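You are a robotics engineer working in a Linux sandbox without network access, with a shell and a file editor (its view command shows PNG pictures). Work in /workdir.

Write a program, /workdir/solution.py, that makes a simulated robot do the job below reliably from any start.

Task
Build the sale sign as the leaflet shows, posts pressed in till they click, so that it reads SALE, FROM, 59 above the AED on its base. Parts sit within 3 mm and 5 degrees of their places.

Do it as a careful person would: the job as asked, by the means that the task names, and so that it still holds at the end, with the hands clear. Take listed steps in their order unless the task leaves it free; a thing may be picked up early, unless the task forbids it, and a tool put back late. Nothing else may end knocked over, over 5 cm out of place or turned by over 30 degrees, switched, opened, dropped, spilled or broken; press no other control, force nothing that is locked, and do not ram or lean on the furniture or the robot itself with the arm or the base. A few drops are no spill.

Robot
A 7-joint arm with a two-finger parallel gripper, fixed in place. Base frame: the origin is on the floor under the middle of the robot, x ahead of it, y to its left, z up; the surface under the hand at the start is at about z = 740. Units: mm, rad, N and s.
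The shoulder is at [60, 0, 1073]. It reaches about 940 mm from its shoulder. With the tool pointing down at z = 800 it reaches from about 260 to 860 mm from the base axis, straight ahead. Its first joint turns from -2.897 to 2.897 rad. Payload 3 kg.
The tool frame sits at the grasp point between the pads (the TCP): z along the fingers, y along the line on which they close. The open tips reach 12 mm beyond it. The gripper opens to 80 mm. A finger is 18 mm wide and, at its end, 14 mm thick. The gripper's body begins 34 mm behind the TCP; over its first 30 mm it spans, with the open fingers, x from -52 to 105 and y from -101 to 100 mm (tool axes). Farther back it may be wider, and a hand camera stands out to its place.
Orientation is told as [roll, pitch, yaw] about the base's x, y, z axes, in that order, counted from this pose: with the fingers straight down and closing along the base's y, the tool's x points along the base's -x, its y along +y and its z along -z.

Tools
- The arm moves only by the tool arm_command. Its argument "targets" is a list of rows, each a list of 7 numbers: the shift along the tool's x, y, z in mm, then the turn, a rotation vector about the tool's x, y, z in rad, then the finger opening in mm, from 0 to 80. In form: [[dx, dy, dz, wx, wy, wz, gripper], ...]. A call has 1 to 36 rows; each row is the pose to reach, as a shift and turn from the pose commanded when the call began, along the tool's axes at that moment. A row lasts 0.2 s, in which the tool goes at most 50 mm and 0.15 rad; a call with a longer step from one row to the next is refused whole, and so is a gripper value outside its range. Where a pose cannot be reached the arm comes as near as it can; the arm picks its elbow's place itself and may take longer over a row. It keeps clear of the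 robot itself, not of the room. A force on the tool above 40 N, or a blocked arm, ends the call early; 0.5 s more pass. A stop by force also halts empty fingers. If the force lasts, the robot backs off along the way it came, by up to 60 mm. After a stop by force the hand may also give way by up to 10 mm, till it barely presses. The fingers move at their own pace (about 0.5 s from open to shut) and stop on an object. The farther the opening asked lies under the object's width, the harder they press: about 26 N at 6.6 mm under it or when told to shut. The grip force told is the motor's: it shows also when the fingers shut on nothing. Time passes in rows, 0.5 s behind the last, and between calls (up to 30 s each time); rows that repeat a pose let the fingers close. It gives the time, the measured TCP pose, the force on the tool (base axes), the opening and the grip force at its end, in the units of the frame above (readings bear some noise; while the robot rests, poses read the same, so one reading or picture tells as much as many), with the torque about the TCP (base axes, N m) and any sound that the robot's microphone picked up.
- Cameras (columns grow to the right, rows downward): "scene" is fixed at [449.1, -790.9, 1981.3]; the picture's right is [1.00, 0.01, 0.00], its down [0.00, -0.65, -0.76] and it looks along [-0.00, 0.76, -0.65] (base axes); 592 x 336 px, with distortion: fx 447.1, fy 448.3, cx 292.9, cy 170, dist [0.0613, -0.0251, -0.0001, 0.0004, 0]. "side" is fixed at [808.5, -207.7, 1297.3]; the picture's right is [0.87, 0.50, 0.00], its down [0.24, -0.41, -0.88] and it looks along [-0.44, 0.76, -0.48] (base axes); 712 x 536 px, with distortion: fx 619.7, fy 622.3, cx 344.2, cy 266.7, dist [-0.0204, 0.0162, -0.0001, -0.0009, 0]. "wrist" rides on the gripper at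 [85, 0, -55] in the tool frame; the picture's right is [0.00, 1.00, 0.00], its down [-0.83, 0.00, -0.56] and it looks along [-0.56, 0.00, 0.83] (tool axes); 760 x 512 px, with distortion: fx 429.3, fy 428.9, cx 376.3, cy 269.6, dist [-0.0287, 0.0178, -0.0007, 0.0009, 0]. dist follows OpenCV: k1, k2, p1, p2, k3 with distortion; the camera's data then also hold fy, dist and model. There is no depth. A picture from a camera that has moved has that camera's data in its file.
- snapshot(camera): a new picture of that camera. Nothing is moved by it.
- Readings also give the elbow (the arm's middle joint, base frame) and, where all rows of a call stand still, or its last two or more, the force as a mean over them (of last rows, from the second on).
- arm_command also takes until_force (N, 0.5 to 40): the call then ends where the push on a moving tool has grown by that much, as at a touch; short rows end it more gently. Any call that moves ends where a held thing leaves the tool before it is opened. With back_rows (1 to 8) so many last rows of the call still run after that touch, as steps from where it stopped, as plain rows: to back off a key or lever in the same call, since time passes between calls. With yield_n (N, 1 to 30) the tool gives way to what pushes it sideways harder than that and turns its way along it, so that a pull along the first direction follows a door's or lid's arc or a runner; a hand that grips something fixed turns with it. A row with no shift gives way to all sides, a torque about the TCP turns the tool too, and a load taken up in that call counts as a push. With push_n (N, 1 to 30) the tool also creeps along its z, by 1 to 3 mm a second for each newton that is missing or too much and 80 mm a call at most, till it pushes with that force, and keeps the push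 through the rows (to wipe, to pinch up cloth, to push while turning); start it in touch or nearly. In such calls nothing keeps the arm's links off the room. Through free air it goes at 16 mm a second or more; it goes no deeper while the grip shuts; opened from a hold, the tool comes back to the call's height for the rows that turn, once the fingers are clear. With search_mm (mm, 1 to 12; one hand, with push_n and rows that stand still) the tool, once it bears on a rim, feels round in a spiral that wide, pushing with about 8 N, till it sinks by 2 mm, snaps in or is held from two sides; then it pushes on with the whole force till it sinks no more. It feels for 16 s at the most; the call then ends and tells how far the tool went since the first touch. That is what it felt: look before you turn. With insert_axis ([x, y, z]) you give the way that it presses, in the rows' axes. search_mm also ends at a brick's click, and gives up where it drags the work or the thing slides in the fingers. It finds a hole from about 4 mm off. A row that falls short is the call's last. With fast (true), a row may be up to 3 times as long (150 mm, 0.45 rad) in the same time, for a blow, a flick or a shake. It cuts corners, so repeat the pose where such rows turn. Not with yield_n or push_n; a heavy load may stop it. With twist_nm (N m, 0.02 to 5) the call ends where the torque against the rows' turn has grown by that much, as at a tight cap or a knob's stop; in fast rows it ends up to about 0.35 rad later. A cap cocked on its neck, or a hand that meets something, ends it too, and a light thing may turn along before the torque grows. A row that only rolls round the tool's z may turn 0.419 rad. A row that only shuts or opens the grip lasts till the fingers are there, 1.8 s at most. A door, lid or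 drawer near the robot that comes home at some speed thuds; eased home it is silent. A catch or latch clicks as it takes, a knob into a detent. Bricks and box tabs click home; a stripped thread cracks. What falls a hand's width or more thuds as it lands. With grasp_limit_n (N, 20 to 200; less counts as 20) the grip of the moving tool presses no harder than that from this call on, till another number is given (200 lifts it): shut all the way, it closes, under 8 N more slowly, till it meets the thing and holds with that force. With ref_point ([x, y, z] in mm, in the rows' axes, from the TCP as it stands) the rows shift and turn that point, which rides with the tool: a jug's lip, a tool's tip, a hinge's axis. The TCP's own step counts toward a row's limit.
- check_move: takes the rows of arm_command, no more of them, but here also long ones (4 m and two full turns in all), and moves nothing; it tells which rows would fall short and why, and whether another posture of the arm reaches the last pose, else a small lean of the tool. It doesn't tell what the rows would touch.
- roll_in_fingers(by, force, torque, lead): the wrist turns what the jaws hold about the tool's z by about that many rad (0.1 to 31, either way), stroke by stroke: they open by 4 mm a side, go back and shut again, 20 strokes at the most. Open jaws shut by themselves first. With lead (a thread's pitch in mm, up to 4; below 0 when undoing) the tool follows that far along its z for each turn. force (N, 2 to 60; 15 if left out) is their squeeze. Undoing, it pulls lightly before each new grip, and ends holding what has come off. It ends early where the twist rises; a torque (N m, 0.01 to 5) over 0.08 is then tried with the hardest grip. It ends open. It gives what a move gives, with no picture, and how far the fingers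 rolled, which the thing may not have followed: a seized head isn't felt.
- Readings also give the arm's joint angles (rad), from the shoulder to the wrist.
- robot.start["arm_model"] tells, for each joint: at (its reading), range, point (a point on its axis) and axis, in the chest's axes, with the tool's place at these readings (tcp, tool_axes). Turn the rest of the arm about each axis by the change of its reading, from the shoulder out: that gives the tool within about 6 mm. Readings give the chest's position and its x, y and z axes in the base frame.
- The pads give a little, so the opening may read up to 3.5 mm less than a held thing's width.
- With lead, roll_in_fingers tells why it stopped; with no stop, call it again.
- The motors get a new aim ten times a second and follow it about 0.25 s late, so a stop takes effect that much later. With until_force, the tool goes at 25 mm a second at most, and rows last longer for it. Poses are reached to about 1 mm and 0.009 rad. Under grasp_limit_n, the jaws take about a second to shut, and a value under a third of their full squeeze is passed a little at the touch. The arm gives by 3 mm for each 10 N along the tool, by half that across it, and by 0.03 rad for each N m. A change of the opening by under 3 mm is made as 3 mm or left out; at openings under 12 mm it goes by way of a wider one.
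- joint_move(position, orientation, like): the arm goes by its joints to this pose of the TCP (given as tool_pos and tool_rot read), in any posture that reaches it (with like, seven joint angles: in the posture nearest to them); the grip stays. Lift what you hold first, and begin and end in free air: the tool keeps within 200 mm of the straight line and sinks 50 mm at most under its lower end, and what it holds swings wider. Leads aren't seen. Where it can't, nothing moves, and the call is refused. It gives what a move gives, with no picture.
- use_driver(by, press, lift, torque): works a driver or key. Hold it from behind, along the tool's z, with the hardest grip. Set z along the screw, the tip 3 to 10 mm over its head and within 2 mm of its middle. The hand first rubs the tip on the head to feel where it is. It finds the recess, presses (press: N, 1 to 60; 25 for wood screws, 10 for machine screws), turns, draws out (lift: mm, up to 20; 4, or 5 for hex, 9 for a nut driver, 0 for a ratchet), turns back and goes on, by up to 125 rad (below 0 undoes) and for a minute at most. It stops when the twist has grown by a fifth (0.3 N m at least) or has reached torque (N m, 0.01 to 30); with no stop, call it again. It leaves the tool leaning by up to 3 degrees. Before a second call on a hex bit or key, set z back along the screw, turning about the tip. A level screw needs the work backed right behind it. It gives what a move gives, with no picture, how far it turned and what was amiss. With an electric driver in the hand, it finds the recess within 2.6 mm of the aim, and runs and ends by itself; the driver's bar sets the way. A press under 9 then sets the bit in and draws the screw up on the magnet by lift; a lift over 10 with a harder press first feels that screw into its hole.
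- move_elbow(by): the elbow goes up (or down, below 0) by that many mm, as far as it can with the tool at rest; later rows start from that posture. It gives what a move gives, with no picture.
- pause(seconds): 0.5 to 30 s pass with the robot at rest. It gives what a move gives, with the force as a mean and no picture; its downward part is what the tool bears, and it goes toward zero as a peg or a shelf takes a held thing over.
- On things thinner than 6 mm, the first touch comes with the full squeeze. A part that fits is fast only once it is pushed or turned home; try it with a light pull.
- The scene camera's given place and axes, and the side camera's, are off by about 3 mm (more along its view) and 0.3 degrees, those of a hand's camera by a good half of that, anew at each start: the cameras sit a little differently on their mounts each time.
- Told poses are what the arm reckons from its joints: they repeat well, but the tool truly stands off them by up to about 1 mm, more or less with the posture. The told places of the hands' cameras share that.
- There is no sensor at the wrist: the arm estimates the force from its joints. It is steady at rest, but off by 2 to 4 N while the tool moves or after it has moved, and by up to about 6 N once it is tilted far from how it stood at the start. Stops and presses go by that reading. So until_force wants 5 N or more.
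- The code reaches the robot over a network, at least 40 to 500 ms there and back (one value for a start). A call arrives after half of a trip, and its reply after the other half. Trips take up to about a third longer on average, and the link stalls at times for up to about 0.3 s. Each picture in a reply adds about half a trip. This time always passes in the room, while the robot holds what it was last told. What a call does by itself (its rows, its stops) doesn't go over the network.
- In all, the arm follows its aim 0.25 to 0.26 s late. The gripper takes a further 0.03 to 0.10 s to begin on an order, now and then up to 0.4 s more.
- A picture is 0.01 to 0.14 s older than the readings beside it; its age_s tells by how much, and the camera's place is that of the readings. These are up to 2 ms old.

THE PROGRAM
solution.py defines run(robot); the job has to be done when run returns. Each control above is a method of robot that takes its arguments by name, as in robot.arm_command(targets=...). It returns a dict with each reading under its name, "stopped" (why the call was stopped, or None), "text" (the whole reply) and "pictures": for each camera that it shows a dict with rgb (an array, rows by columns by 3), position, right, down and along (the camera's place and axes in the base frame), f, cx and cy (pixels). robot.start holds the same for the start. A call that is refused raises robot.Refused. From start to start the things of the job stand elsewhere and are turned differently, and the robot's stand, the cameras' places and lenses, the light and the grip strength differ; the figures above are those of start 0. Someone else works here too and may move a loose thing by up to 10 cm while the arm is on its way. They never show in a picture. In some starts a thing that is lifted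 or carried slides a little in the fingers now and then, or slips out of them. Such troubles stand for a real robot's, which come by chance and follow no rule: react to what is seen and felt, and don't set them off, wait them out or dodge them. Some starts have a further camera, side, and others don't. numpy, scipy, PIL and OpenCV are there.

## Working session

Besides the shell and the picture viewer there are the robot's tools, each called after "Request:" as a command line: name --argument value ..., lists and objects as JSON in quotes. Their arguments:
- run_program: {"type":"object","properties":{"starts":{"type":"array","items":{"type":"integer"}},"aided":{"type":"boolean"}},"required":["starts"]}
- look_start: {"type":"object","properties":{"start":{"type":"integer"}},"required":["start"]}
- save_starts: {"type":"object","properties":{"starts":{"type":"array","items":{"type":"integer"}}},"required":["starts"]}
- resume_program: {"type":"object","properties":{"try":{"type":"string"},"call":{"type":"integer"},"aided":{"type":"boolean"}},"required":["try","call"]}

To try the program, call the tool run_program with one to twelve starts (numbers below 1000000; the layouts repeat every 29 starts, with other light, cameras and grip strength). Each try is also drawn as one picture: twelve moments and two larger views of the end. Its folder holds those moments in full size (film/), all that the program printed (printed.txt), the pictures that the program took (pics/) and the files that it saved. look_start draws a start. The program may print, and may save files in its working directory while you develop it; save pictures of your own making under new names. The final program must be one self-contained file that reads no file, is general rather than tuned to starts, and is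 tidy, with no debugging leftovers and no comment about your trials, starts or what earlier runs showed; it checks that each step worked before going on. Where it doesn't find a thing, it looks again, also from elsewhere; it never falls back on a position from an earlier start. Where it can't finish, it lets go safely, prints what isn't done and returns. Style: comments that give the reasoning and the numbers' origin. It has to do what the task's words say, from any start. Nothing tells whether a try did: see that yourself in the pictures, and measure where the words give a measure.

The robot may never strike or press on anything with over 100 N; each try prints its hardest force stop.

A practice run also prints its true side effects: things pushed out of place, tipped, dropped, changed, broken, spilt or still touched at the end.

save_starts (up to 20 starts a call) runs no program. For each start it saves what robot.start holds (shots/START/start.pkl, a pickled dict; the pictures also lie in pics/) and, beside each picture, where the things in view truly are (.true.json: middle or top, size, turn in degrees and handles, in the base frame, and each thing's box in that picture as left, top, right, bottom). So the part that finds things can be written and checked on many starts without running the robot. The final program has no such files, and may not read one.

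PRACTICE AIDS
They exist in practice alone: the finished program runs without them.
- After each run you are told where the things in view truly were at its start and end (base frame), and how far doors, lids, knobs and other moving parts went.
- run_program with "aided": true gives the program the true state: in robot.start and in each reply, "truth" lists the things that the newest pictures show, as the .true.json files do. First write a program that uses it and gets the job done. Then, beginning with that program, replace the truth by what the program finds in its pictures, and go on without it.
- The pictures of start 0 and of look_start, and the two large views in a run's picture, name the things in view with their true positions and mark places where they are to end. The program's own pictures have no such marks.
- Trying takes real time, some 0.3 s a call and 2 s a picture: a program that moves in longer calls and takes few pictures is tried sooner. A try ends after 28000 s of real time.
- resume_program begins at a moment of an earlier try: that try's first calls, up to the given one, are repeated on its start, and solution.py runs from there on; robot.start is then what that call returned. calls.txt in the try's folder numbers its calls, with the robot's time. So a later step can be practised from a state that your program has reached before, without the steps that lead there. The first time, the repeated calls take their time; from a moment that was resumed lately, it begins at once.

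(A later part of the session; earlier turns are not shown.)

```bash
cd /workdir && sed -n 305,365p src/80_job.py && cat src/70_arm.py src/00_head.py
```

```text
        plan = not good() and planner.shift(scene.bar, good)
        return self.slide(scene.bar, plan) if plan else True

    def tidy(self):
        """The rack and the holder go back if they had to be slid far."""
        for thing in (self.scene.rack, self.scene.holder):
            home = self.homes.get(thing)
            if home is not None and thing.off(home) > 42:
                goals = [between(home, thing.T, share) for share in np.arange(0, 35, 5) / thing.off(home)]
                plan = self.planner.shift(thing, lambda: True, goals[::-1][2:] + goals[::-1][:2], [home])
                if plan is None:
                    raise GiveUp(f"the {thing.name} cannot be slid back")
                return self.slide(thing, plan)
        return True

    # ---- taking and placing

    def plan(self, step, later):
        """The next transfer for the step's part. If it is out of reach, it is slid nearer instead."""
        scene, planner, part = self.scene, self.planner, step.part
        step = planner.vacant(step)

        def leaves_room(place):
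            with scene.supposing():
                part.on, part.local = scene.base, place
                return planner.possible(later[:2])

        if part is scene.posts[0]:      # the other posts must still be able to go in beside it
            step.places = list(filter(leaves_room, step.places)) or step.places
        as_it_came = part.on or (part is scene.bar and part.T[2, 2] > 0.999)
        transfer = planner.transfer(step) if as_it_came else planner.detour(step)
        if transfer and transfer.dead_end and part is not scene.bar:
            # If the part would only stand there as it stands here, its store is fetched nearer instead.
            alike = (abs((transfer.step.carrier.T @ transfer.place - part.T)[2]) < (0.15, 0.15, 0.15, 4)).all()
            fetch = alike and planner.fetch_store(step, transfer)
            if fetch:
                part.lost = transfer.step.carrier is not TABLE_TOP
                return self.slide(*fetch)
        if transfer:
            return transfer
        carrier = part.on or part
        neighbours = [t for t in scene.fixtures() if t not in (carrier, scene.base)]
        if as_it_came:
            steps = [step] + [s for s in later if s.part.on is carrier]
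            return self.make_room(carrier, lambda: planner.all_roomy(steps), neighbours)
        return self.make_room(part, lambda: planner.graspable(part), neighbours)

    def take(self, transfer):
        arm, scene, step, grip = self.arm, self.scene, transfer.step, transfer.grip
        part, span, opening = step.part, step.span(grip), step.opening(grip)
        edgewise = part.shape in CARDS and span > 10        # the cards are stiff plates, 3 mm thick
        log("plan", step.carrier.name, transfer.cost, grip[:3, 3], grip[:3, 2], transfer.place[:3, 3], (step.carrier.T @ transfer.place @ grip)[:3, 2])  #DBG
        arm.jaws(opening)
        if step.carrier is not scene.base or not part.on and part is not scene.bar:
            if step.carrier is not TABLE_TOP:       # a leaning hand will not see where the part goes in
                for view in self.views_round(carry(step.carrier.T @ transfer.place, [0, 0, 0]), (300, 360, 420), [0]):
                    self.check(view, step.carrier)
        try:
            self.travel(transfer.descent.top, transfer.descent.posture)
            view = self.look()
            for thing in filter(None, (part.on, part)):
# ----------------------------------------------------------------------------
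# Moving
# ----------------------------------------------------------------------------

class Trouble(Exception):
    """Something did not go as planned; the step may be tried again."""


class GiveUp(Exception):
    """The job cannot be finished."""


class Arm:
    """The robot's controls, in terms of tool poses."""

    def __init__(self, robot):
        self.robot, self.grip, self.clicked = robot, 80.0, False
        self.note(robot.start)
        self.aim = self.T

    def note(self, reply):
        self.T = pose(reply["tool_pos"], Rotation.from_euler("xyz", reply["tool_rot"]).as_matrix() @ FINGERS_DOWN)
        self.q, self.opening = np.array(reply["joint angles"]), reply["opening"]
        self.force, self.stopped = np.array(reply["contact_force"]), reply["stopped"]
        heard = " ".join(line for line in reply["text"].splitlines() if line.startswith("heard"))
        self.clicked = (self.clicked or "snap" in heard or "click" in heard) and " pop" not in heard       # pop: out again
        if self.stopped:        # the robot then takes the pose that it has as the commanded one
            self.aim = self.T
        odd(reply)  #DBG

    def move(self, goal, step=30.0, **options):
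        """Straight to a pose. Tells whether the move ran to its end."""
        while True:
            change = untwist(inv(self.aim) @ goal)
            count = int(max(norm(change[:3]) / step, norm(change[3:]) / 0.1)) + 1
            rows = [[*(change * (i + 1) / count).tolist(), self.grip] for i in range(min(count, 36))]
            self.aim = self.aim @ twist(rows[-1][:6])
            self.note(self.robot.arm_command(targets=rows, **options))
            if self.stopped or count <= 36:
                return not self.stopped

    def lower(self, depth, force, step=3.0):
        """Down (or up) till a touch with this force. Tells whether there was one."""
        return not self.move(raised(self.aim, -depth), step, until_force=force)

    def wipe(self, goal, force):
        """Sideways to a pose, pressing down with this force; the robot sets the height."""
        self.move(goal, 7, push_n=force, insert_axis=(-self.aim[2, :3]).tolist())
        self.aim = self.T

    def jump(self, goal, posture):
        """To a pose by the joints."""
        with warnings.catch_warnings():       # with a level hand the angles are not unique, but any will do
            warnings.simplefilter("ignore")
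            turn = Rotation.from_matrix(goal[:3, :3] @ FINGERS_DOWN).as_euler("xyz")
        reply = self.robot.joint_move(position=goal[:3, 3].tolist(), orientation=turn.tolist(), like=posture.tolist())
        self.aim = goal
        self.note(reply)
        return not self.stopped

    def jaws(self, opening):
        if opening != self.grip:
            self.grip = float(opening)
            self.note(self.robot.arm_command(targets=[[0, 0, 0, 0, 0, 0, self.grip]]))

    def shut(self, gently):
        """Gently is the least that the gripper has, 20 N; the jaws then take a second longer."""
        self.grip = 0.0
        self.note(self.robot.arm_command(targets=[[0] * 7] * (8 if gently else 1), grasp_limit_n=20 if gently else 200))

    def rest(self, seconds=0.5):
        self.note(self.robot.pause(seconds=seconds))

    def picture(self):
        return self.robot.snapshot(camera="wrist")["pictures"]["wrist"]


"""Builds the sale sign: three posts, the cards 5 and 9, FROM, SALE and the top bar, in the leaflet's order.

All is found with the wrist camera, by laying box models of the things over the edges in its
pictures. Each part is measured again before it is taken, in the hand, and over its place; it is
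then lowered by feel. A post counts as in once it clicks, a card or the bar once it is seen in
the sign. What is out of reach is slid nearer; what has moved, slipped or fallen is looked for
and taken anew. Lengths are in mm, angles in rad, forces in N.
"""

import contextlib
import dataclasses
import functools
import itertools
import warnings

import cv2
import numpy as np
from scipy.spatial.transform import Rotation
```

```bash
cd /workdir && cat src/40_scene.py && cat src/20_parts.py
```

```text
# ----------------------------------------------------------------------------
# What is where
# ----------------------------------------------------------------------------

ON_TABLE = (5, 5, 0, 0, 0, 0.05)        # spreads for a thing that stands flat
SINKING = 28.0                          # how far a part may sink between the pads and still be held
PROBE = 9.0                             # how deep a card or the bar is first tried in its place: well past the chamfers


def on_table_top(x, y):
    """Farther in is the robot's own stand; farther out, nothing could be fetched."""
    return (np.hypot(x, y) > 300) & (np.hypot(x, y) < 1080)


class Scene:
    """The things of the job, as last seen."""

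    def __init__(self):
        self.base = Thing("base", BASE, None)
        self.holder = Thing("post holder", HOLDER, None)
        self.rack = Thing("card rack", RACK, None)
        self.bar = Thing("top bar", BAR, None)
        self.posts = [Thing(name, shape, at(x, 0, HOLDER_TOP), self.holder) for name, shape, x in (
            ("first long post", LONG_POST, 0), ("short post", SHORT_POST, -HOLDER_X), ("second long post", LONG_POST, HOLDER_X))]
        self.numbers = [Thing("number card", NUMBER, at(x, SLOTS[2], RACK_FLOOR), self.rack) for x in (-85, 0, 85)]
        self.strips = [Thing(name, shape, at(10, y, RACK_FLOOR), self.rack)
                       for name, shape, y in (("FROM", FROM, SLOTS[0]), ("SALE", SALE, SLOTS[1]))]
        self.parts = self.posts + self.numbers + self.strips
        self.leaflet = None
        self.room = Thing("room", ROOM, None)

    def things(self, but=()):
        """All that has been found."""
        every = [self.base, self.holder, self.rack, self.bar, self.leaflet, self.room] + self.parts
        return [t for t in every if t and t not in but and (t.on or t).local is not None]

    def fixtures(self):
        """Those that stand on the table by themselves."""
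        return [t for t in (self.base, self.holder, self.rack, self.bar) if t.local is not None and not (t.on or t.held)]

    def contents(self, thing):
        return [t for t in self.things() if t.on is thing]

    @contextlib.contextmanager
    def supposing(self):
        """Things may be moved about in thought; afterwards all are back."""
        kept = [(thing, thing.on, thing.local, thing.held) for thing in self.things()]
        try:
            yield
        finally:
            for thing, *state in kept:
                thing.on, thing.local, thing.held = state

    def refine(self, views, thing, reach, step):
        """Fits a thing that stands on the table; gives the share of its edges that were met."""
        things, turn_step = self.things(), step / thing.shape.high[0]
        changes = flat_changes(reach, step, (reach // step + 1) // 2 * turn_step, turn_step)
        search_edges(views, thing, changes, things, cost=0.002 * norm(changes[:, :2], axis=1), blur=0.6 + 0.3 * step)
        # What is pressed into the base shows its place too; in holder and rack the parts have play.
        group = [thing] + [t for t in self.posts if t.on is thing is self.base]
        share, count = fit_edges(views, group, ON_TABLE, things)
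        return share if count > 30 else 0.0

    def review(self, views, but):
        """What falls may knock other things a little aside."""
        for thing in self.fixtures():
            before = thing.T
            if thing is not but and self.refine(views, thing, 12, 2) < 0.45:
                thing.T = before
        for card in self.contents(self.rack):
            before = card.T
            if card is not but and self.refine_part(views, card) < 0.6:
                card.T = before

    def refine_part(self, views, part):
        """Fits a part that is about to be taken; gives the share of its edges that were met."""
        things = self.things()
        if part.on is self.holder:
            spread = (0.5, 0.5, 0.5, 0.01, 0.01, 0.02)
        elif part.on is self.rack:      # a card may lean, and stand anywhere along its slot
            lean = np.arange(-0.15, 0.151, 0.5 / part.shape.high[2])
            search_edges(views, part, grid([0], (-1, -0.5, 0, 0.5, 1), [0], lean, [0], [0]), things)
            fit_edges(views, [part], (0, 0.7, 0, 0.02, 0, 0.01), things)
            along = grid(np.arange(-6, 6.1, 0.25), [0], [0], [0], [0], [0])
            search_edges(views, part, along, things, cost=0.01 * abs(along[:, 0]))
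            spread = (1, 0.7, 0.3, 0.02, 0, 0.01)
        else:       # one picture does not tell heights well, so only where it lies on the table is fitted
            frame = part.lying()[0]
            changes = flat_changes(3, 0.5, 0.02, 0.005)
            search_edges(views, part, frame @ twist(changes) @ inv(frame), things, cost=0.01 * norm(changes, axis=1))
            upright = abs(frame[:3, 2]).round()
            spread = np.r_[1 - upright, 0.01 * upright]
        return fit_edges(views, [part], spread, things, (4, 3, 2))[0]

    def refine_held(self, view, part, undo, probed):
        """Fits the part in the hand. Between the pads it can only have sunk or swung, so that is searched for:
        downward from how it was taken (undo leads back there); or, if it was just probed into its place, upward.

        Only a post is also fitted across the pads: the camera sees a card edge on, and the bar is too dark.
        """
        start, things = part.T, self.things()
        spread, doubt, bands = (0.7, 0, 0.5, 0, 0.006, 0), 0.1, 1       # doubt: by how much a slip has to fit better to be believed
        if part.shape in POSTS:     # its long edges look the same however far it sinks, so little speaks for a slip
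            spread, doubt, bands = (0.7, 0.7, 0.5, 0.012, 0.006, 0.01), 0.04, 8
            fit_edges([view], [part], spread, things, (6, 4, 3, 2))
            part.T = twist(untwist(part.T @ inv(start)) * (0, 1, 0, 1, 0, 1)) @ start
        square, lever, down = part.T, norm(part.corners(), axis=1).max(), unit(-view.hand[2, :3] * (1, 0, 1))
        sinks, swings = grid([0] if probed else np.arange(-0.4, SINKING, 0.4), np.arange(-0.3, 0.3, 0.5 / lever)).T
        changes = twist(np.c_[np.outer(sinks, down), np.outer(swings, (0, 1, 0))])
        falls = (carry(changes, part.corners()) - part.corners()) @ down
        likely = falls.min(1) > -PROBE - 1 if probed else falls.mean(1) > sinks - 1
        share, _ = fit_edges([view], [part], spread, things, (4, 3, 2, 2))
        found = [(share, share, part.T)]
        for band in np.array_split(np.nonzero(likely)[0], bands):
            sunk_by = at(*down * sinks[band].mean() * (bands > 1))
            part.T = square if probed else sunk_by @ undo @ square
            search_edges([view], part, changes[band] @ inv(sunk_by), things, cost=0.003 * np.hypot(sinks, swings * lever)[band])
            share, _ = fit_edges([view], [part], spread, things, (3, 2, 2))
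            found.append((share - doubt, share, part.T))
        log("held", [f[1] for f in found], untwist(max(found[1:], key=lambda f: f[0])[2] @ inv(start))[[0, 2, 4]] * (1, 1, 1e3))  #DBG
        _, share, part.T = max(found, key=lambda f: f[0])
        return share

    def seated(self, view, part):
        """Whether a part is seen at its place in the sign; a card by its print, if that faces the camera.

        A slanted view tells heights to about 3 mm, but a part that is caught on its way down is off by much more.
        """
        things, place = self.things(), part.T
        with self.supposing():
            if part.shape in CARDS and carry(inv(place), view.told[:3, 3])[1] < -100:
                matches = []
                for height in range(-4, 17, 2):
                    part.T = raised(place, height)
                    matches.append((print_match([view], part, things), height))
                log("seated", part.name, max(matches))  #DBG
                return max(matches)[0] > 0.6 and max(matches)[1] < 5
            middle = at(*part.shape.middle)
            changes = grid([0], [0], np.arange(-2, 14.1, 0.5), [0], np.arange(-7, 7.1, 0.5) / part.shape.size.max(), [0])
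            search_edges([view], part, middle @ twist(changes) @ inv(middle), things,
                         cost=0.01 * (abs(changes[:, 2]) + 100 * abs(changes[:, 4])))
            share, _ = fit_edges([view], [part], (0.7, 0.2, 1, 0.003, 0.005, 0.003), things)
            log("seated", part.name, share, part.off(place))  #DBG
            return share > 0.3 and part.off(place) < 5.5

    def lay_flat(self, views, part):
        """A part that seems to lie flat on the table does so exactly."""
        if part.off(part.flat()) < 3.5:
            part.T = part.flat()
            self.refine_part(views, part)

    def orient(self, views, card):
        """Tells the card's front and top from its print. Where none shows, the side that was seen is its back."""
        poses, matches = card.T @ half_turns(card.shape), print_matches(views, card, self.things())
        card.read = max(matches) > 0.5
        log("orient", matches)  #DBG
        if card.read:
            card.T = poses[np.argmax(matches)]
        else:
            eye = np.mean([view.told[:3, 3] for view in views], 0)
            card.T = max(poses, key=lambda T: np.sign(carry(inv(T), eye)[1]) + T[2, 2] / 2)

    def seat(self, part):
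        """Notes if a loose part stands upright in the holder or the rack."""
        carrier = self.holder if part.shape in POSTS else self.rack
        T = part.T
        local = inv(carrier.T) @ T
        if part.shape in POSTS:
            inside = min(norm(local[:3, 3] - (x, 0, HOLDER_TOP)) for x in (-HOLDER_X, 0, HOLDER_X)) < 4
        else:
            inside = abs(local[0, 3]) < RACK.high[0] and min(norm(local[1:3, 3] - (y, RACK_FLOOR)) for y in SLOTS) < 4
        if inside and local[2, 2] > 0.98 and part is not self.bar:
            part.on, part.local = carrier, local

    def locate(self, views, thing, allowed=on_table_top):
        """Looks for a thing by its colour and size, then by its edges. Tells whether it is found."""
        before, contents = thing.local, [t for t in self.parts if t.on is thing]
        plan = colour_map(views, "black" if thing in (self.base, self.bar) else "wood", 11, self.things(but=[thing] + contents))
        best = (0.0, before)
        for score, T in find_patches(plan, *thing.shape.high[:2], allowed):
            if before is not None:      # it may have been moved, but will not have been turned round
                turns = [np.pi * (abs(yaw_of(inv(before) @ T)) > np.pi / 2)]
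            else:
                turns = (0, np.pi) if contents else (0,)
            ways = []
            for turn in turns:
                thing.T = T @ at(yaw=turn)
                share = self.refine(views, thing, 16, 2)
                with self.supposing():
                    standing = [fit_edges(views, [t], (2, 2, 0, 0, 0, 0), self.things())[0] for t in contents[:5]]
                ways.append((share + np.mean(standing or [0]), share, thing.T))
            _, share, T = max(ways, key=lambda way: way[0])
            best = max(best, (score * share, T), key=lambda b: b[0])
        thing.local = best[1] if best[0] > 0.3 else before
        log("locate", thing.name, best[0])  #DBG
        return best[0] > 0.3

    def face_base(self, views):
        """Turns the base's frame so that the red label with the AED is on its -y side. Tells whether that was seen."""
        label = grid(np.linspace(-70, 40, 23), [-20.2], [19, 23, 27])
        seen = []
        for _ in range(2):
            seen.append(colour_share(views, self.base, label, "red", self.things()))
            self.base.T = self.base.T @ at(yaw=np.pi)
        log("label", seen)  #DBG
        if seen[1][0] > seen[0][0]:
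            self.base.T = self.base.T @ at(yaw=np.pi)
        return max(seen)[0] > 0.3 and min(seen)[0] < 0.15

    def read_numbers(self, views):
        """Names the cards by the two upper side strokes: 5 has the left one, 3 the right one, 9 both."""
        names = {(True, False): "5", (False, True): "3", (True, True): "9"}
        for card in self.numbers:
            fit_edges(views, [card], (3, 0.5, 0, 0.02, 0, 0), self.things())
            strokes = []
            for side in (-1, 1):
                rows = [colour_share(views, card, grid(side * np.linspace(6, 26, 21), [-1.6], [z]), "red", self.things())
                        for z in (60, 63, 66)]
                strokes.append(min(1 - red if count else 0 for red, count in rows))
            log("digit", strokes, card.local[:3, 3])  #DBG
            card.name = names.get(tuple(bool(stroke > 0.15) for stroke in strokes), "unread card")
        for card in self.strips:
            self.refine_part(views, card)
        for card in self.numbers + self.strips:
            card.print = print_of(views, card, self.things())
        log("prints", [(np.isfinite(c.print).mean(), np.nanstd(c.print)) for c in self.numbers + self.strips])  #DBG
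        return {"5", "9"} <= {card.name for card in self.numbers} and all(np.isfinite(c.print).mean() > 0.3 for c in self.strips)


# ----------------------------------------------------------------------------
# The kit. Sizes (mm) are measured on the parts; where they lie is found anew.
# ----------------------------------------------------------------------------

TABLE = 740.0


def box(x, y, z):
    """Bounds (2 x 3) from three pairs; a single number is a half width."""
    return np.array([(-s, s) if np.isscalar(s) else sorted(s) for s in (x, y, z)], float).T


def grid(*axes):
    return np.stack(np.meshgrid(*axes, indexing="ij"), -1).reshape(-1, len(axes)).astype(float)


def skin(boxes, step):
    """Points all over the faces of the boxes."""
    points = []
    for low, high in boxes:
        p = grid(*[np.linspace(a, b, int(np.ceil((b - a) / step)) + 1) for a, b in zip(low, high)])
        points.append(p[((p == low) | (p == high)).any(1)])
    return np.vstack(points)


class Shape:
    """A union of boxes: `boxes` give the edges that a camera sees, `hull` the room it takes."""

    def __init__(self, boxes, hull=None, step=4.0):
        self.boxes = np.array(boxes)
        self.hull = self.boxes if hull is None else np.array(hull)
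        self.middle, self.size = self.hull[0].mean(0), self.hull[0, 1] - self.hull[0, 0]     # of its main body
        self.skin = skin(self.hull, max(step, 8))
        self.low, self.high = self.hull[:, 0].min(0), self.hull[:, 1].max(0)
        axes, rows = np.eye(3), []
        for b, k, i, j in itertools.product(self.boxes, range(3), (0, 1), (0, 1)):
            u, v, length = (k + 1) % 3, (k + 2) % 3, b[1, k] - b[0, k]
            count = max(4, int(length / step))       # short edges tell as much as long ones
            inset = min(length * 0.35, step / 2)
            p = np.zeros((count, 3))
            p[:, k], p[:, u], p[:, v] = np.linspace(b[0, k] + inset, b[1, k] - inset, count), b[i, u], b[j, v]
            # Where boxes meet flush there is no edge to see.
            out_u, out_v = 0.1 * (2 * i - 1) * axes[u], 0.1 * (2 * j - 1) * axes[v]
            one, other, both = (self.holds(p + d) for d in (out_u - out_v, out_v - out_u, out_u + out_v))
            p = p[~(one | other | both) | ((one != other) & both)]
            rows.append(np.c_[p, np.tile(np.r_[axes[k], 10 * out_u, 10 * out_v], (len(p), 1))])
        self.edge, self.along, *self.faces = np.hsplit(np.vstack(rows), 4)     # faces: the two that meet there

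    def holds(self, points):
        p = points[:, None]
        return ((p > self.boxes[:, 0]) & (p < self.boxes[:, 1])).all(-1).any(1)


def socket_block(half_x, half_y, z, sockets):
    """A block along x with a 16 x 12 socket at each of these places."""
    ends = [-half_x] + [x + side for x in sockets for side in (-8, 8)] + [half_x]
    return ([box(half_x, (side * 6, side * half_y), z) for side in (-1, 1)]
            + [box(ends[i:i + 2], 6, z) for i in range(0, len(ends), 2)])


def post_shape(height, pin):
    """An H section with a groove to either side, counted from the shoulder over its tenon. Its core tapers at the top."""
    tenon = box(7.5, 5.5, (-TENON, 0))
    pins = [box(3, 3, (height, height + pin - 2))] if pin else []      # round, and pointed: a box of about its look
    flanges = [box((5 * i, 11 * i), (2 * j, 8 * j), (0, height)) for i, j in grid((-1, 1), (-1, 1))]
    return Shape([box(5, 8, (0, height - 4)), box(4, 8, (height - 4, height)), tenon] + flanges + pins,
                 [box(11, 8, (0, height)), tenon, box(3.5, 3.5, (0, height + pin))], step=3)


TENON, PIN = 18.0, 13.0
LONG, SHORT = 192.0, 98.0               # the posts from shoulder to top
BASE_TOP, HOLDER_TOP, RACK_FLOOR, RAIL_TOP = 34.0, 29.0, 8.0, 22.0
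POST_X = 82.0                           # the outer sockets of the base, and the bar's holes
HOLDER_X = 60.0
SLOTS = (-62.5, -2.5, 62.5)             # the rack's slots, from its front to its back

# The things on the table have their origin on it, under their middle, and face their own -y.
BASE = Shape([box(110, 50, (0, 12.5))] + socket_block(100, 20, (12.5, BASE_TOP), (-POST_X, 0, POST_X)),
             [box(110, 50, (0, 12.5)), box(100, 20, (0, BASE_TOP))])
HOLDER = Shape([box(100, 35, (0, 10))] + socket_block(90, 20, (10, HOLDER_TOP), (-HOLDER_X, 0, HOLDER_X)),
               [box(100, 35, (0, 10)), box(90, 20, (10, HOLDER_TOP))])
RACK = Shape([box(124.5, 87, (0, RACK_FLOOR))]
             + [box(124.5, (y + side * 2.5, y + side * 10), (RACK_FLOOR, RAIL_TOP)) for y in SLOTS for side in (-1, 1)],
             [box(125, 87.5, (0, RACK_FLOOR))] + [box(125, (y - 10.5, y + 10.5), (0, RAIL_TOP)) for y in SLOTS], step=6)
BAR = Shape([box(98, 11, (0, 16))], step=3)
LONG_POST, SHORT_POST = post_shape(LONG, PIN), post_shape(SHORT, 0)
# Cards stand on their origin, printed on the -y face.
NUMBER, FROM, SALE = (Shape([box(w / 2, 1.5, (0, h))], step=3) for w, h in ((70, 100), (152, 40), (152, 50)))
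POSTS, CARDS = (LONG_POST, SHORT_POST), (NUMBER, FROM, SALE)
# Counted from the middle of the table top: a wall at its left end, and the kit's carton in the corner there.
TABLE_HALF = np.array([600.0, 400.0])
ROOM = Shape([box((-800, -600), 1500, (-700, 1200)), box((-600, -280), (190, 400), (0, 100))], step=200)
RIM = Shape([box(*TABLE_HALF, (-1, 0))], step=6)
LEAFLET = Shape([box(210, (0, 2), (0, 297))], [box(216, (-4, 60), (0, 302))], step=25)      # an A3 board on a prop
LEAFLET_LEAN = 0.47


def in_slot(shape, x, y, yaw, turn):
    """The pose in the rack of a card that stands there, turned in its own plane by quarters."""
    return at(x, y, RACK_FLOOR + shape.size[0 if turn else 2] / 2, yaw) @ twist([0, 0, 0, 0, turn, 0]) @ at(*-shape.middle)


class Thing:
    """A shape at a pose T: in the base frame, or in the tool frame while it is held."""

    def __init__(self, name, shape, local, on=None):
        self.name, self.shape = name, shape
        self.on, self.local = on, local     # the thing that it stands in and moves with, and its pose there
        self.held = False
        self.lost = False       # it has moved by itself: T is only where it was last
        self.vouched = False    # it was thought lost, but was found where it had been
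        self.print = None       # of a card: how its front looks
        self.read = True        # of a card: whether that print was seen since it fell, so that its top is known

    @property
    def T(self):
        return self.local if self.on is None else self.on.T @ self.local

    @T.setter
    def T(self, T):
        self.local = T if self.on is None else inv(self.on.T) @ T

    def corners(self, T=None):
        return carry(self.T if T is None else T, grid(*self.shape.hull[0].T))

    def off(self, T):
        """How far its farthest corner is from where it would be at the pose T."""
        return norm(self.corners() - self.corners(T), axis=1).max()

    def lying(self, rank=0):
        """A frame in its middle, with z along its most (or second most) upright axis and x along the
        longer of the other two; and its half sizes in that frame."""
        size, axes = self.shape.size, np.eye(3)
        k = np.argsort(-abs(self.T[2, :3]))[rank]
        x, z = axes[(size * (1 - axes[k])).argmax()], axes[k] * np.sign(self.T[2, k])
        frame = pose(self.shape.middle, np.array([x, np.cross(z, x), z]).T)
        return frame, size @ abs(frame[:3, :3]) / 2

    def flat(self):
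        """Its pose if it came down on the table, with the side up that is most nearly so."""
        frame, half = self.lying()
        T = self.T @ frame
        return at(*T[:2, 3], TABLE + half[2], yaw_of(T)) @ inv(frame)
```

```bash
cd /workdir && cat dev/t_p.py dev/t_p2.py dev/t_p3.py; cat /tmp/p.py; cat build.sh; cat dev/brief.sh dev/sum.sh
```

```text
from load import *
import load
C=pickle.load(open('/workdir/cases/posts.pkl','rb')); U=[];E=[]
for o in C:
    v,S=restore(o['k']); part=next(t for t in S.things() if t.held); part.T=o['taken']
    sh=S.refine_held(v,part,np.eye(4),False); d=part.T@inv(o['taken']); dz=(carry(inv(o['taken'])@part.T,[0,0,100])-[0,0,100])[2]
    if o['slid']: E.append(-dz-o['slid']); 
    else: U.append((sh,dz))
    if abs(-dz-o['slid'])>2: print(o['id'],part.name,round(sh,2),'slid',o['slid'],'seen',round(-dz,1))
U=np.array(U); print('unslipped share',np.percentile(U[:,0],(0,10,50)),'dz',U[:,1].mean(),U[:,1].std(),'slipped err',np.percentile(E,(0,10,50,90,100)))
from load import *
import load
C=pickle.load(open('/workdir/cases/posts.pkl','rb')); R=[]
real=load.fit_edges
for o in C:
    v,S=restore(o['k']); part=next(t for t in S.things() if t.held); part.T=o['taken']; rows=[]
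    def spy(views,group,spread,things,*a):
        r=real(views,group,spread,things,*a)
        i,p,w=outline(v,part,things); f,n,wt=nearest_edges(v,p,w,2); e=abs(((f-p)*n).sum(1)); al=part.shape.along[i]; z=part.shape.edge[i,2]
        met=np.minimum(wt*4,1)*(e<1); met2=np.minimum(wt*4,1)*(e<1.6); top=z>part.shape.size[2]-8
        g=lambda m,x=met: (x[m].sum(),m.sum())
        rows.append((-(carry(inv(o['taken'])@part.T,[0,0,100])-[0,0,100])[2],r[0],*g(al[:,0]>0),*g(al[:,1]>0),*g(al[:,2]>0),*g((al[:,1]>0)&top),*g((al[:,2]>0)&top),*g((al[:,1]>0)&top,met2)))
        return r
    load.fit_edges=spy; S.refine_held(v,part,np.eye(4),False); R.append((o['id'],o['slid'],np.array(rows[1:])))
pickle.dump(R,open('/tmp/R.pkl','wb'))
import pickle,numpy as np
R=pickle.load(open('/tmp/R.pkl','rb'))
def ev(name,f):
    for doubt in (0.0,0.04,0.08):
        bad=[];fp=0
        for id,s,r in R:
            if id[0]=='033_start6' and id[1]<17: s=18
            sc=f(r)-doubt*(np.arange(len(r))>0); dz=r[sc.argmax(),0]
            if abs(dz-s)>2:
                if s: bad.append((round(s),round(dz)))
                else: fp+=1
        print(name,doubt,'fp',fp,'bad',len(bad),bad[:9])
fr=lambda r,k,m=12: r[:,k]/np.maximum(r[:,k+1],m)
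ev('share',lambda r:r[:,1])
ev('y',lambda r:fr(r,4))
ev('y+z',lambda r:(fr(r,4)+fr(r,6))/2)
ev('y+2z',lambda r:(fr(r,4)+2*fr(r,6))/3)
ev('share+y',lambda r:(fr(r,4)+r[:,1])/2)
ev('y30+z',lambda r:(fr(r,4,30)+fr(r,6))/2)
ev('all',lambda r:(r[:,2]+r[:,4]+r[:,6])/(r[:,3]+r[:,5]+r[:,7]))
print([ (r[0,3],r[0,5],r[0,7],r[4,3],r[4,5],r[4,7]) for _,_,r in R[:3]])
_PLAN.update(slide=1.0, only=['first long post','short post','second long post'], until='5')
_mis=mishap; _sl=Job.slipped
def mishap(job,when,way=None):
    n=len(_LOG); _mis(job,when,way)
    if any('FORCED SLIDE' in l for l in _LOG[n:]): _STATE['blind']=True
def _slipped(self,view,probed=False):
    if _STATE.pop('blind',False): return False
    return _sl(self,view,probed)
Job.slipped=_slipped
#!/bin/bash
cd /workdir
if [ "$1" = final ]; then cat src/*.py | grep -v '#DBG' > solution.py; else cat src/*.py dev/dbg.py $1 > solution.py; fi
python -m py_compile solution.py && wc -l solution.py
#!/bin/bash
# log without routine lines; runs of 'down' lines are thinned
grep -v " way \| check \|  cand\| truth " /workdir/runs/$(printf %03d $1)_start$2/log.txt | sed -n "/== ${3:-first}/,/== ${4:-XXX}/p" | awk '/ down /{n++; if(n>2 && n%12) next; print; next} {if($0!~/!!/) n=0; print}' | cut -c1-${5:-120}
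#!/bin/bash
# key lines of the logs of a run
for d in /workdir/runs/$(printf %03d $1)_start${2:-*}; do echo "--- $(basename $d)"; grep -E "FORCED|TROUBLE|GIVEUP|SLIPPED| lies | slide |rss|opening|found again| plan (table|card|post)" $d/log.txt | cut -c1-${3:-130}; done
```

```bash
cd /workdir && cat src/30_vision.py
```

```text
# ----------------------------------------------------------------------------
# Seeing
# ----------------------------------------------------------------------------

# The wrist camera as told: it aims at the point 70 mm beyond the TCP.
CAMERA_SLANT = np.arctan2(85, 125)
CAMERA = twist([85, 0, -54.6, 0, -CAMERA_SLANT, 0]) @ at(yaw=np.pi / 2)


def finger_boxes(opening):
    """The fingers in the tool frame: pads, and the wider knuckles behind them."""
    return np.array([box(half, (side * (opening / 2 + inner), side * (opening / 2 + outer)), z)
                     for side in (-1, 1) for half, inner, outer, z in ((9, 0, 15, (-9, 12)), (12, 5, 27, (-36, -9)))])


def hidden(points, eye, boxes, grow):
    """Which points have one of the boxes between them and the eye."""
    if len(points) > 10000:     # in halves, to spare memory
        return np.concatenate([hidden(half, eye, boxes, grow) for half in np.array_split(points, 2)])
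    way = eye - points
    way = np.where(abs(way) < 1e-9, 1e-9, way)[:, None]
    t0, t1 = (boxes[:, 0] - grow - points[:, None]) / way, (boxes[:, 1] + grow - points[:, None]) / way
    enter, leave = np.minimum(t0, t1).max(-1), np.maximum(t0, t1).min(-1)
    return ((enter < leave) & (leave > 0.002) & (enter < 1)).any(1)


class View:
    """One picture of the wrist camera. `mount` leads from its told pose to its true one."""

    def __init__(self, picture, opening, mount):
        self.lens, self.opening, self.mount = picture, opening, mount
        self.told = pose(picture["position"], np.array([picture["right"], picture["down"], picture["along"]]).T)
        self.hand = self.told @ inv(CAMERA)
        self.image = cv2.GaussianBlur(picture["rgb"].astype(np.float32), (0, 0), 0.7)
        self.size = np.array(self.image.shape[1::-1])

    def place(self, thing, T=None):
        """The thing's pose in the camera's frame."""
        return inv((CAMERA if thing.held else self.told) @ self.mount) @ (thing.T if T is None else T)

    def pixels(self, points):
        """Camera frame to pixels, by OpenCV's lens model."""
        lens = self.lens
        k1, k2, p1, p2, k3 = lens["dist"]
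        depth = np.maximum(points[..., 2], 1)
        x, y = np.clip(points[..., 0] / depth, -1.5, 1.5), np.clip(points[..., 1] / depth, -1.5, 1.5)
        r = x * x + y * y
        gain = 1 + r * (k1 + r * (k2 + r * k3))
        return np.stack([lens["cx"] + lens["f"] * (x * gain + 2 * p1 * x * y + p2 * (r + 2 * x * x)),
                         lens["cy"] + lens["fy"] * (y * gain + p1 * (r + 2 * y * y) + 2 * p2 * x * y)], -1)

    def project(self, points):
        return self.pixels(carry(inv(self.told @ self.mount), points))

    def rays(self, pixels):
        """The camera's place and the directions of these pixels, in the base frame."""
        lens, camera = self.lens, self.told @ self.mount
        matrix = np.array([[lens["f"], 0, lens["cx"]], [0, lens["fy"], lens["cy"]], [0, 0, 1]])
        flat = cv2.undistortPoints(np.array(pixels, float)[:, None], matrix, np.array(lens["dist"], float))[:, 0]
        way = np.c_[flat, np.ones(len(flat))] @ camera[:3, :3].T
        return camera[:3, 3], way / norm(way, axis=1, keepdims=True)

    def read(self, image, pixels):
        """The image at an array of pixels (rows x columns x 2)."""
        image = np.asarray(image, np.float32)
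        return np.concatenate([cv2.remap(image, part, None, cv2.INTER_LINEAR, borderMode=cv2.BORDER_REPLICATE)
                               for part in np.array_split(pixels.astype(np.float32), len(pixels) // 30000 + 1)])

    def shows(self, points, things):
        """Which points (camera frame) lie in the picture, with no finger and no thing before them."""
        pixels = self.pixels(points)
        seen = ((pixels > 5) & (pixels < self.size - 6)).all(1)
        blocks = [(CAMERA @ self.mount, finger_boxes(self.opening), 1.5)]
        blocks += [(inv(self.place(thing)), thing.shape.boxes, -0.05) for thing in things]
        for T, boxes, grow in blocks:
            seen[seen] = ~hidden(carry(T, points[seen]), T[:3, 3], boxes, grow)
        return seen

    @functools.lru_cache(maxsize=8)
    def slopes(self, blur):
        """Products of the slopes along x and y (xx, xy, yy), summed over the colours."""
        dx, dy = (cv2.Sobel(self.image, -1, *d, scale=1 / 8) for d in ((1, 0), (0, 1)))
        products = np.dstack([(dx * dx).sum(-1), (dx * dy).sum(-1), (dy * dy).sum(-1)])
        return np.pad(cv2.GaussianBlur(products, (0, 0), blur)[1:-1, 1:-1], ((1, 1), (1, 1), (0, 0)))

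    def edginess(self, pixels, way, blur):
        """From 0 to 1: how clearly an edge runs this way through each pixel."""
        wx, wy = way[..., 0], way[..., 1]
        xx, xy, yy = self.read(self.slopes(blur), pixels).transpose(2, 0, 1)
        slope = np.sqrt(np.maximum((xx - yy) * (wy * wy - wx * wx) - 4 * xy * wx * wy, 0))     # across, less along
        return slope / (slope + 6)

    def colours(self):
        """Masks by colour, and how warm each pixel is. All is taken relative to the table, so light and cast drop out."""
        pixels = grid(np.arange(0, self.size[0], 6), np.arange(0, self.size[1] * 0.72, 6))
        eye, way = self.rays(pixels)
        radius = norm((eye + way * (TABLE - eye[2]) / np.minimum(way[:, 2:], -0.01))[:, :2], axis=1)
        logs = np.log(cv2.GaussianBlur(self.image, (0, 0), 0.8) + 4)
        column, row = pixels[(radius > 350) & (radius < 1100)].astype(int).T
        sample = logs[row, column] if len(row) > 200 else logs[::6, ::6].reshape(-1, 3)
        logs -= np.median(sample[sample.sum(1) >= np.median(sample.sum(1))], 0)
        light, warm, yellow = logs.mean(-1), logs[..., 0] - logs[..., 1], logs[..., 1] - logs[..., 2]
        # Typical (light, warm, yellow): black plastic (-0.9, -0.04, -0.14), wood (-0.85, 0.2, 0.3),
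        # red print (-1.5, 1.0, 0), metal (-0.45, 0.04, 0.08), shadows down to (-0.4, 0, 0).
        return {"black": (light < -0.5) & (warm + yellow < 0.0),
                "wood": (warm + yellow > 0.27) & (yellow > 0.12),
                "red": (warm > 0.45) & (yellow < 0.15),
                "warmth": warm}


def colour_share(views, thing, points, colour, things):
    """The share of the visible ones among these points of a thing that have the colour, and their count."""
    values = [np.zeros(0)]
    for view in views:
        p = carry(view.place(thing), points)
        p = p[view.shows(p, things)]
        if len(p):
            values.append(view.read(view.colours[colour], view.pixels(p)[None])[0])
    values = np.concatenate(values)
    return values.sum() / max(len(values), 1), len(values)


def print_of(views, card, things):
    """How warm the card's front is every 2 mm; NaN where no view shows it at a fair angle."""
    width, _, height = card.shape.size
    points = grid(np.arange(7 - width / 2, width / 2 - 6, 2), [-1.6], np.arange(4, height - 3, 2))
    total, count = np.zeros((2, len(points)))
    for view in views:
        T = view.place(card)
        p = carry(T, points)
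        seen = view.shows(p, things) & (unit(p) @ T[:3, 1] > 0.3)
        total += seen * view.read(view.colours["warmth"], view.pixels(p)[None])[0]
        count += seen
    return np.where(count > 0, total / np.maximum(count, 1), np.nan)


def print_match(views, card, things, known=None):
    """How well the card's front, at its supposed pose, agrees with its own print (or that one): 1 is perfect, 0 not at all."""
    seen, known = print_of(views, card, things), card.print if known is None else known
    both = np.isfinite(seen + known)
    if both.sum() < 150 or seen[both].std() < 0.06:      # a plain back varies less than that, a print by 0.3
        return 0.0
    return float(np.corrcoef(seen[both], known[both])[0, 1])


def outline(view, thing, things):
    """The thing's edge points that the view shows: their numbers, pixels and directions in the picture."""
    T, shape = view.place(thing), thing.shape
    index = np.nonzero(view.shows(carry(T, shape.edge), things))[0]
    pixels = view.pixels(carry(T, shape.edge[index]))
    way = view.pixels(carry(T, shape.edge[index] + shape.along[index])) - pixels
    return index, pixels, way / (norm(way, axis=1, keepdims=True) + 1e-9)


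def nearest_edges(view, pixels, way, reach):
    """Looks across each predicted edge point for the true edge: where it is, the normal, and a weight."""
    normal = way[:, ::-1] * (-1, 1)
    steps = np.arange(-reach - 1, reach + 1.01, 0.5)
    across = pixels[:, None] + normal[:, None] * steps[:, None]
    profile = sum(view.read(view.image, across + k * way[:, None]) for k in (-1.5, -0.5, 0.5, 1.5)) / 4
    slope = norm(profile[:, 2:] - profile[:, :-2], axis=-1)
    steps, middle = steps[2:-2], slope[:, 1:-1]
    merit = ((middle >= slope[:, :-2]) & (middle > slope[:, 2:])) * np.sqrt(middle) * np.exp(-(steps / reach) ** 2)
    best, rows = merit.argmax(1), np.arange(len(pixels))
    before, peak, after = (slope[rows, best + k] for k in range(3))
    offset = steps[best] + np.clip(0.25 * (before - after) / np.minimum(before - 2 * peak + after, -1e-6), -0.5, 0.5)
    weight = np.clip((peak - 2.5) / 12, 0, 1) * (merit.max(1) > 0)      # grain alone gives slopes up to 2.5
    return pixels + normal * offset[:, None], normal, weight


def votes(along):
    """Weights that give the edges of each direction an equal say: long ones alone do not show a shift along them."""
    weight = along @ (1 / np.maximum(along.sum(0), 12))
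    return weight / weight.sum()


def changed(thing, T, change):
    """A standing thing moves about its own origin, a held one about the point between the pads."""
    return change @ T if thing.held else T @ change


def fit_edges(views, group, spread, things, reaches=(4, 3, 2, 2), mount_spread=(0,) * 6):
    """Moves the first of a group (the rest stand in it) till all their edges lie on the picture's.

    The spreads say how far each of the six freedoms may be expected to be off; with a spread for
    the camera's mount, that is fitted too. Gives the share of the visible edge points that then
    meet an edge, and how many are visible.
    """
    thing = group[0]
    start, mount = thing.T, views[0].mount
    spread = np.r_[spread, mount_spread]
    free = np.nonzero(spread)[0]

    def settle(x):
        change = np.zeros(12)
        change[free] = x * spread[free]
        thing.T = changed(thing, start, twist(change[:6]))
        for view in views:
            view.mount = mount @ twist(change[6:])

    def misses(x, matches):
        settle(x)
        return np.concatenate([((view.pixels(carry(view.place(member), points)) - found) * normal).sum(1)
                               for view, member, points, found, normal, _ in matches])

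    x = np.zeros(len(free))
    for reach in reaches:
        settle(x)
        outlines = [(view, member, *outline(view, member, things)) for view in views for member in group]
        matches = [(view, member, member.shape.edge[index], *nearest_edges(view, pixels, way, reach))
                   for view, member, index, pixels, way in outlines if len(index)]
        if not matches:
            return 0.0, 0
        strength = np.concatenate([match[-1] for match in matches])
        miss = misses(x, matches)
        J = np.stack([(misses(x + step * 1e-3, matches) - miss) * 1e3 for step in np.eye(len(x))], 1)
        step = np.zeros(len(x))
        for _ in range(8):          # least squares that lets go of far-off points
            weight = strength / (1 + ((miss + J @ step) / (0.25 * reach)) ** 2)
            step = np.linalg.solve(J.T @ (J * weight[:, None]) + np.eye(len(x)), -J.T @ (weight * miss) - x)
        x += step
    met = np.minimum(strength * 4, 1) * (abs(misses(x, matches)) < 1)
    return float(met @ votes(np.vstack([member.shape.along[index] for _, member, index, _, _ in outlines]))), len(met)


def search_edges(views, thing, changes, things, cost=0.0, blur=1.0):
    """Tries the thing at each of these changes of its pose and leaves it where its edges show best."""
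    poses = changed(thing, thing.T, twist(changes) if np.ndim(changes) == 2 else changes)
    total, count = np.zeros(len(poses)), 0
    for view in views:
        index, _, way = outline(view, thing, things)
        keep = slice(None, None, len(index) // 400 + 1)
        index, way = index[keep], way[keep]
        if len(index):
            weight = votes(thing.shape.along[index]) * len(index)
            for i in range(0, len(poses), 500):       # in batches, to spare memory
                pixels = view.pixels(carry(view.place(thing, poses[i:i + 500]), thing.shape.edge[index]))
                total[i:i + 500] += view.edginess(pixels, way, blur) @ weight
            count += len(index)
    thing.T = poses[np.argmax(total / max(count, 1) - cost)]


def flat_changes(reach, step, turn, turn_step):
    """Shifts and turns on the table, up to this reach and turn."""
    shifts, turns = np.arange(-reach, reach + 1e-6, step), np.arange(-turn, turn + 1e-6, turn_step)
    return grid(shifts, shifts, [0], [0], [0], turns)


MAP_CELL = 4.0
MAP_X, MAP_Y = np.arange(-250, 1100, MAP_CELL), np.arange(-750, 1100, MAP_CELL)


def colour_map(views, colour, height, things):
    """A plan of the table at this height: +1 where the views show the colour, -1 where not, 0 unseen."""
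    points = grid(MAP_X, MAP_Y, [TABLE + height])
    total, count = np.zeros(len(points)), np.zeros(len(points))
    for view in views:
        p = carry(inv(view.told @ view.mount), points)
        seen = view.shows(p, things)
        pixels = view.pixels(p).reshape(len(MAP_X), len(MAP_Y), 2)
        total += seen * (2 * view.read(view.colours[colour], pixels).ravel() - 1)
        count += seen
    return (total / np.maximum(count, 1)).reshape(len(MAP_X), len(MAP_Y)).astype(np.float32)


def find_patches(plan, half_x, half_y, allowed, count=3):
    """The poses at which a rectangle is best filled with the plan's colour and ringed by others."""
    radius = int((np.hypot(half_x, half_y) + 24) / MAP_CELL)
    cells = grid(*[np.arange(-radius, radius + 1) * MAP_CELL] * 2, [0])
    best, best_yaw = np.full(plan.shape, -1.0), np.zeros(plan.shape)
    for yaw in np.arange(0, np.pi, np.pi / 60):
        beyond = (abs(carry(at(yaw=-yaw), cells)[:, :2]) - (half_x, half_y)).max(1).reshape(2 * radius + 1, -1)
        inside, ring = beyond < 0, (beyond > 3) & (beyond < 20)
        score = cv2.filter2D(plan, -1, (inside / inside.sum() - ring / ring.sum()) / 2, borderType=cv2.BORDER_CONSTANT)
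        best_yaw[score > best] = yaw
        best = np.maximum(best, score)
    x, y = np.meshgrid(MAP_X, MAP_Y, indexing="ij")
    best[~allowed(x, y)] = -1
    found = []
    while len(found) < count and best.max() > 0.4:
        cell = np.unravel_index(best.argmax(), best.shape)
        found.append((float(best[cell]), at(x[cell], y[cell], TABLE, best_yaw[cell])))
        best[np.hypot(x - x[cell], y - y[cell]) < 60] = -1
    return found


def find_table(views, shoulder, things):
    """The pose of the table top: the rectangle of its size, facing the robot and under these things, whose sides show best."""
    shifts, found = np.arange(-480, 481, 4.0), []
    for bearing in np.arange(-0.9, 1.7, 0.01):
        frame, best = at(*shoulder[:2], TABLE, bearing - np.pi / 2) @ at(y=300 + TABLE_HALF[1]), []
        for across, along in ((0, 1), (1, 0)):
            shift, side, share = grid(shifts, (-1, 1), np.linspace(-0.8, 0.8, 12)).T
            p = np.outer(shift + side * TABLE_HALF[across], frame[:3, across]) + np.outer(share * TABLE_HALF[along], frame[:3, along])
            score = -sum((100.0 * (abs((inv(frame) @ thing.T)[across, 3] - shifts) > TABLE_HALF[across]) for thing in things), 0 * shifts)
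            for view in views:
                pixels = view.project(frame[:3, 3] + p).reshape(len(shifts), 2, -1, 2)
                way = unit(np.gradient(pixels, axis=2))
                score += view.edginess(pixels.reshape(len(shifts), -1, 2), way.reshape(len(shifts), -1, 2), 1.5).sum(1)
            best.append((score.max(), shifts[score.argmax()]))
        found.append((best[0][0] + best[1][0], frame @ at(best[0][1], best[1][1])))
    log("table", np.sort([f[0] for f in found])[[-1, -10, 90]])  #DBG
    return max(found, key=lambda f: f[0])[1]


def find_leaflet(views):
    """The leaflet, as an obstacle: its print is matched between views, and a leaning board laid through it."""
    sift = cv2.SIFT_create(1500)
    marks = []
    for view in views:
        keys, traits = sift.detectAndCompute(cv2.cvtColor(view.lens["rgb"], cv2.COLOR_RGB2GRAY), None)
        if len(keys) > 1:
            marks.append((*view.rays([key.pt for key in keys]), traits))
    points = [np.zeros((0, 3))]
    for (eye_a, ways_a, traits_a), (eye_b, ways_b, traits_b) in itertools.combinations(marks, 2):
        pairs = [(m.queryIdx, m.trainIdx) for m, second in cv2.BFMatcher().knnMatch(traits_a, traits_b, 2)
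                 if m.distance < 0.85 * second.distance]
        if pairs and norm(eye_a - eye_b) > 60:
            a, b = ways_a[[i for i, _ in pairs]], ways_b[[j for _, j in pairs]]
            normal = np.cross(a, b)
            size = norm(normal, axis=1) + 1e-9
            depth = (np.cross(eye_b - eye_a, b) * normal).sum(1) / size ** 2
            meet = abs(normal @ (eye_b - eye_a)) / size < 4         # the two rays pass within 4 mm
            points.append((eye_a + a * depth[:, None])[meet & (depth > 200)])
    points = np.vstack(points)
    points = points[(points[:, 2] > TABLE + 15) & (points[:, 2] < TABLE + 275)]
    best = (0, None, None, None)
    for yaw in np.arange(-np.pi, np.pi, 0.02):
        p = carry(at(z=-TABLE, yaw=-yaw), points)
        foot = p[:, 1] - p[:, 2] * np.tan(LEAFLET_LEAN)      # where the board's lower edge would be
        votes = abs(foot[:, None] - foot[::4]) < 8
        if votes.size and votes.sum(0).max() > best[0]:
            on_board = votes[:, votes.sum(0).argmax()]
            best = (on_board.sum(), yaw, np.median(foot[on_board]), p[on_board])
    count, yaw, foot, p = best
    if count < 30 or np.ptp(p[:, 2]) < 120:
        return None
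    # Sideways it stands about where it covers most of the matches; its outline then tells where exactly.
    middles = np.linspace(p[:, 0].min(), p[:, 0].max(), 200)
    covered = (abs(p[:, :1] - middles) < LEAFLET.high[0]).sum(0)
    middle = np.median(middles[covered >= 0.97 * covered.max()])
    leaflet = Thing("leaflet", LEAFLET, at(z=TABLE, yaw=yaw) @ twist([middle, foot, 0, -LEAFLET_LEAN, 0, 0]))
    search_edges(views, leaflet, grid(np.arange(-50, 51), [0], [0], [0], [0], [0]), [], blur=2.5)
    return leaflet
```

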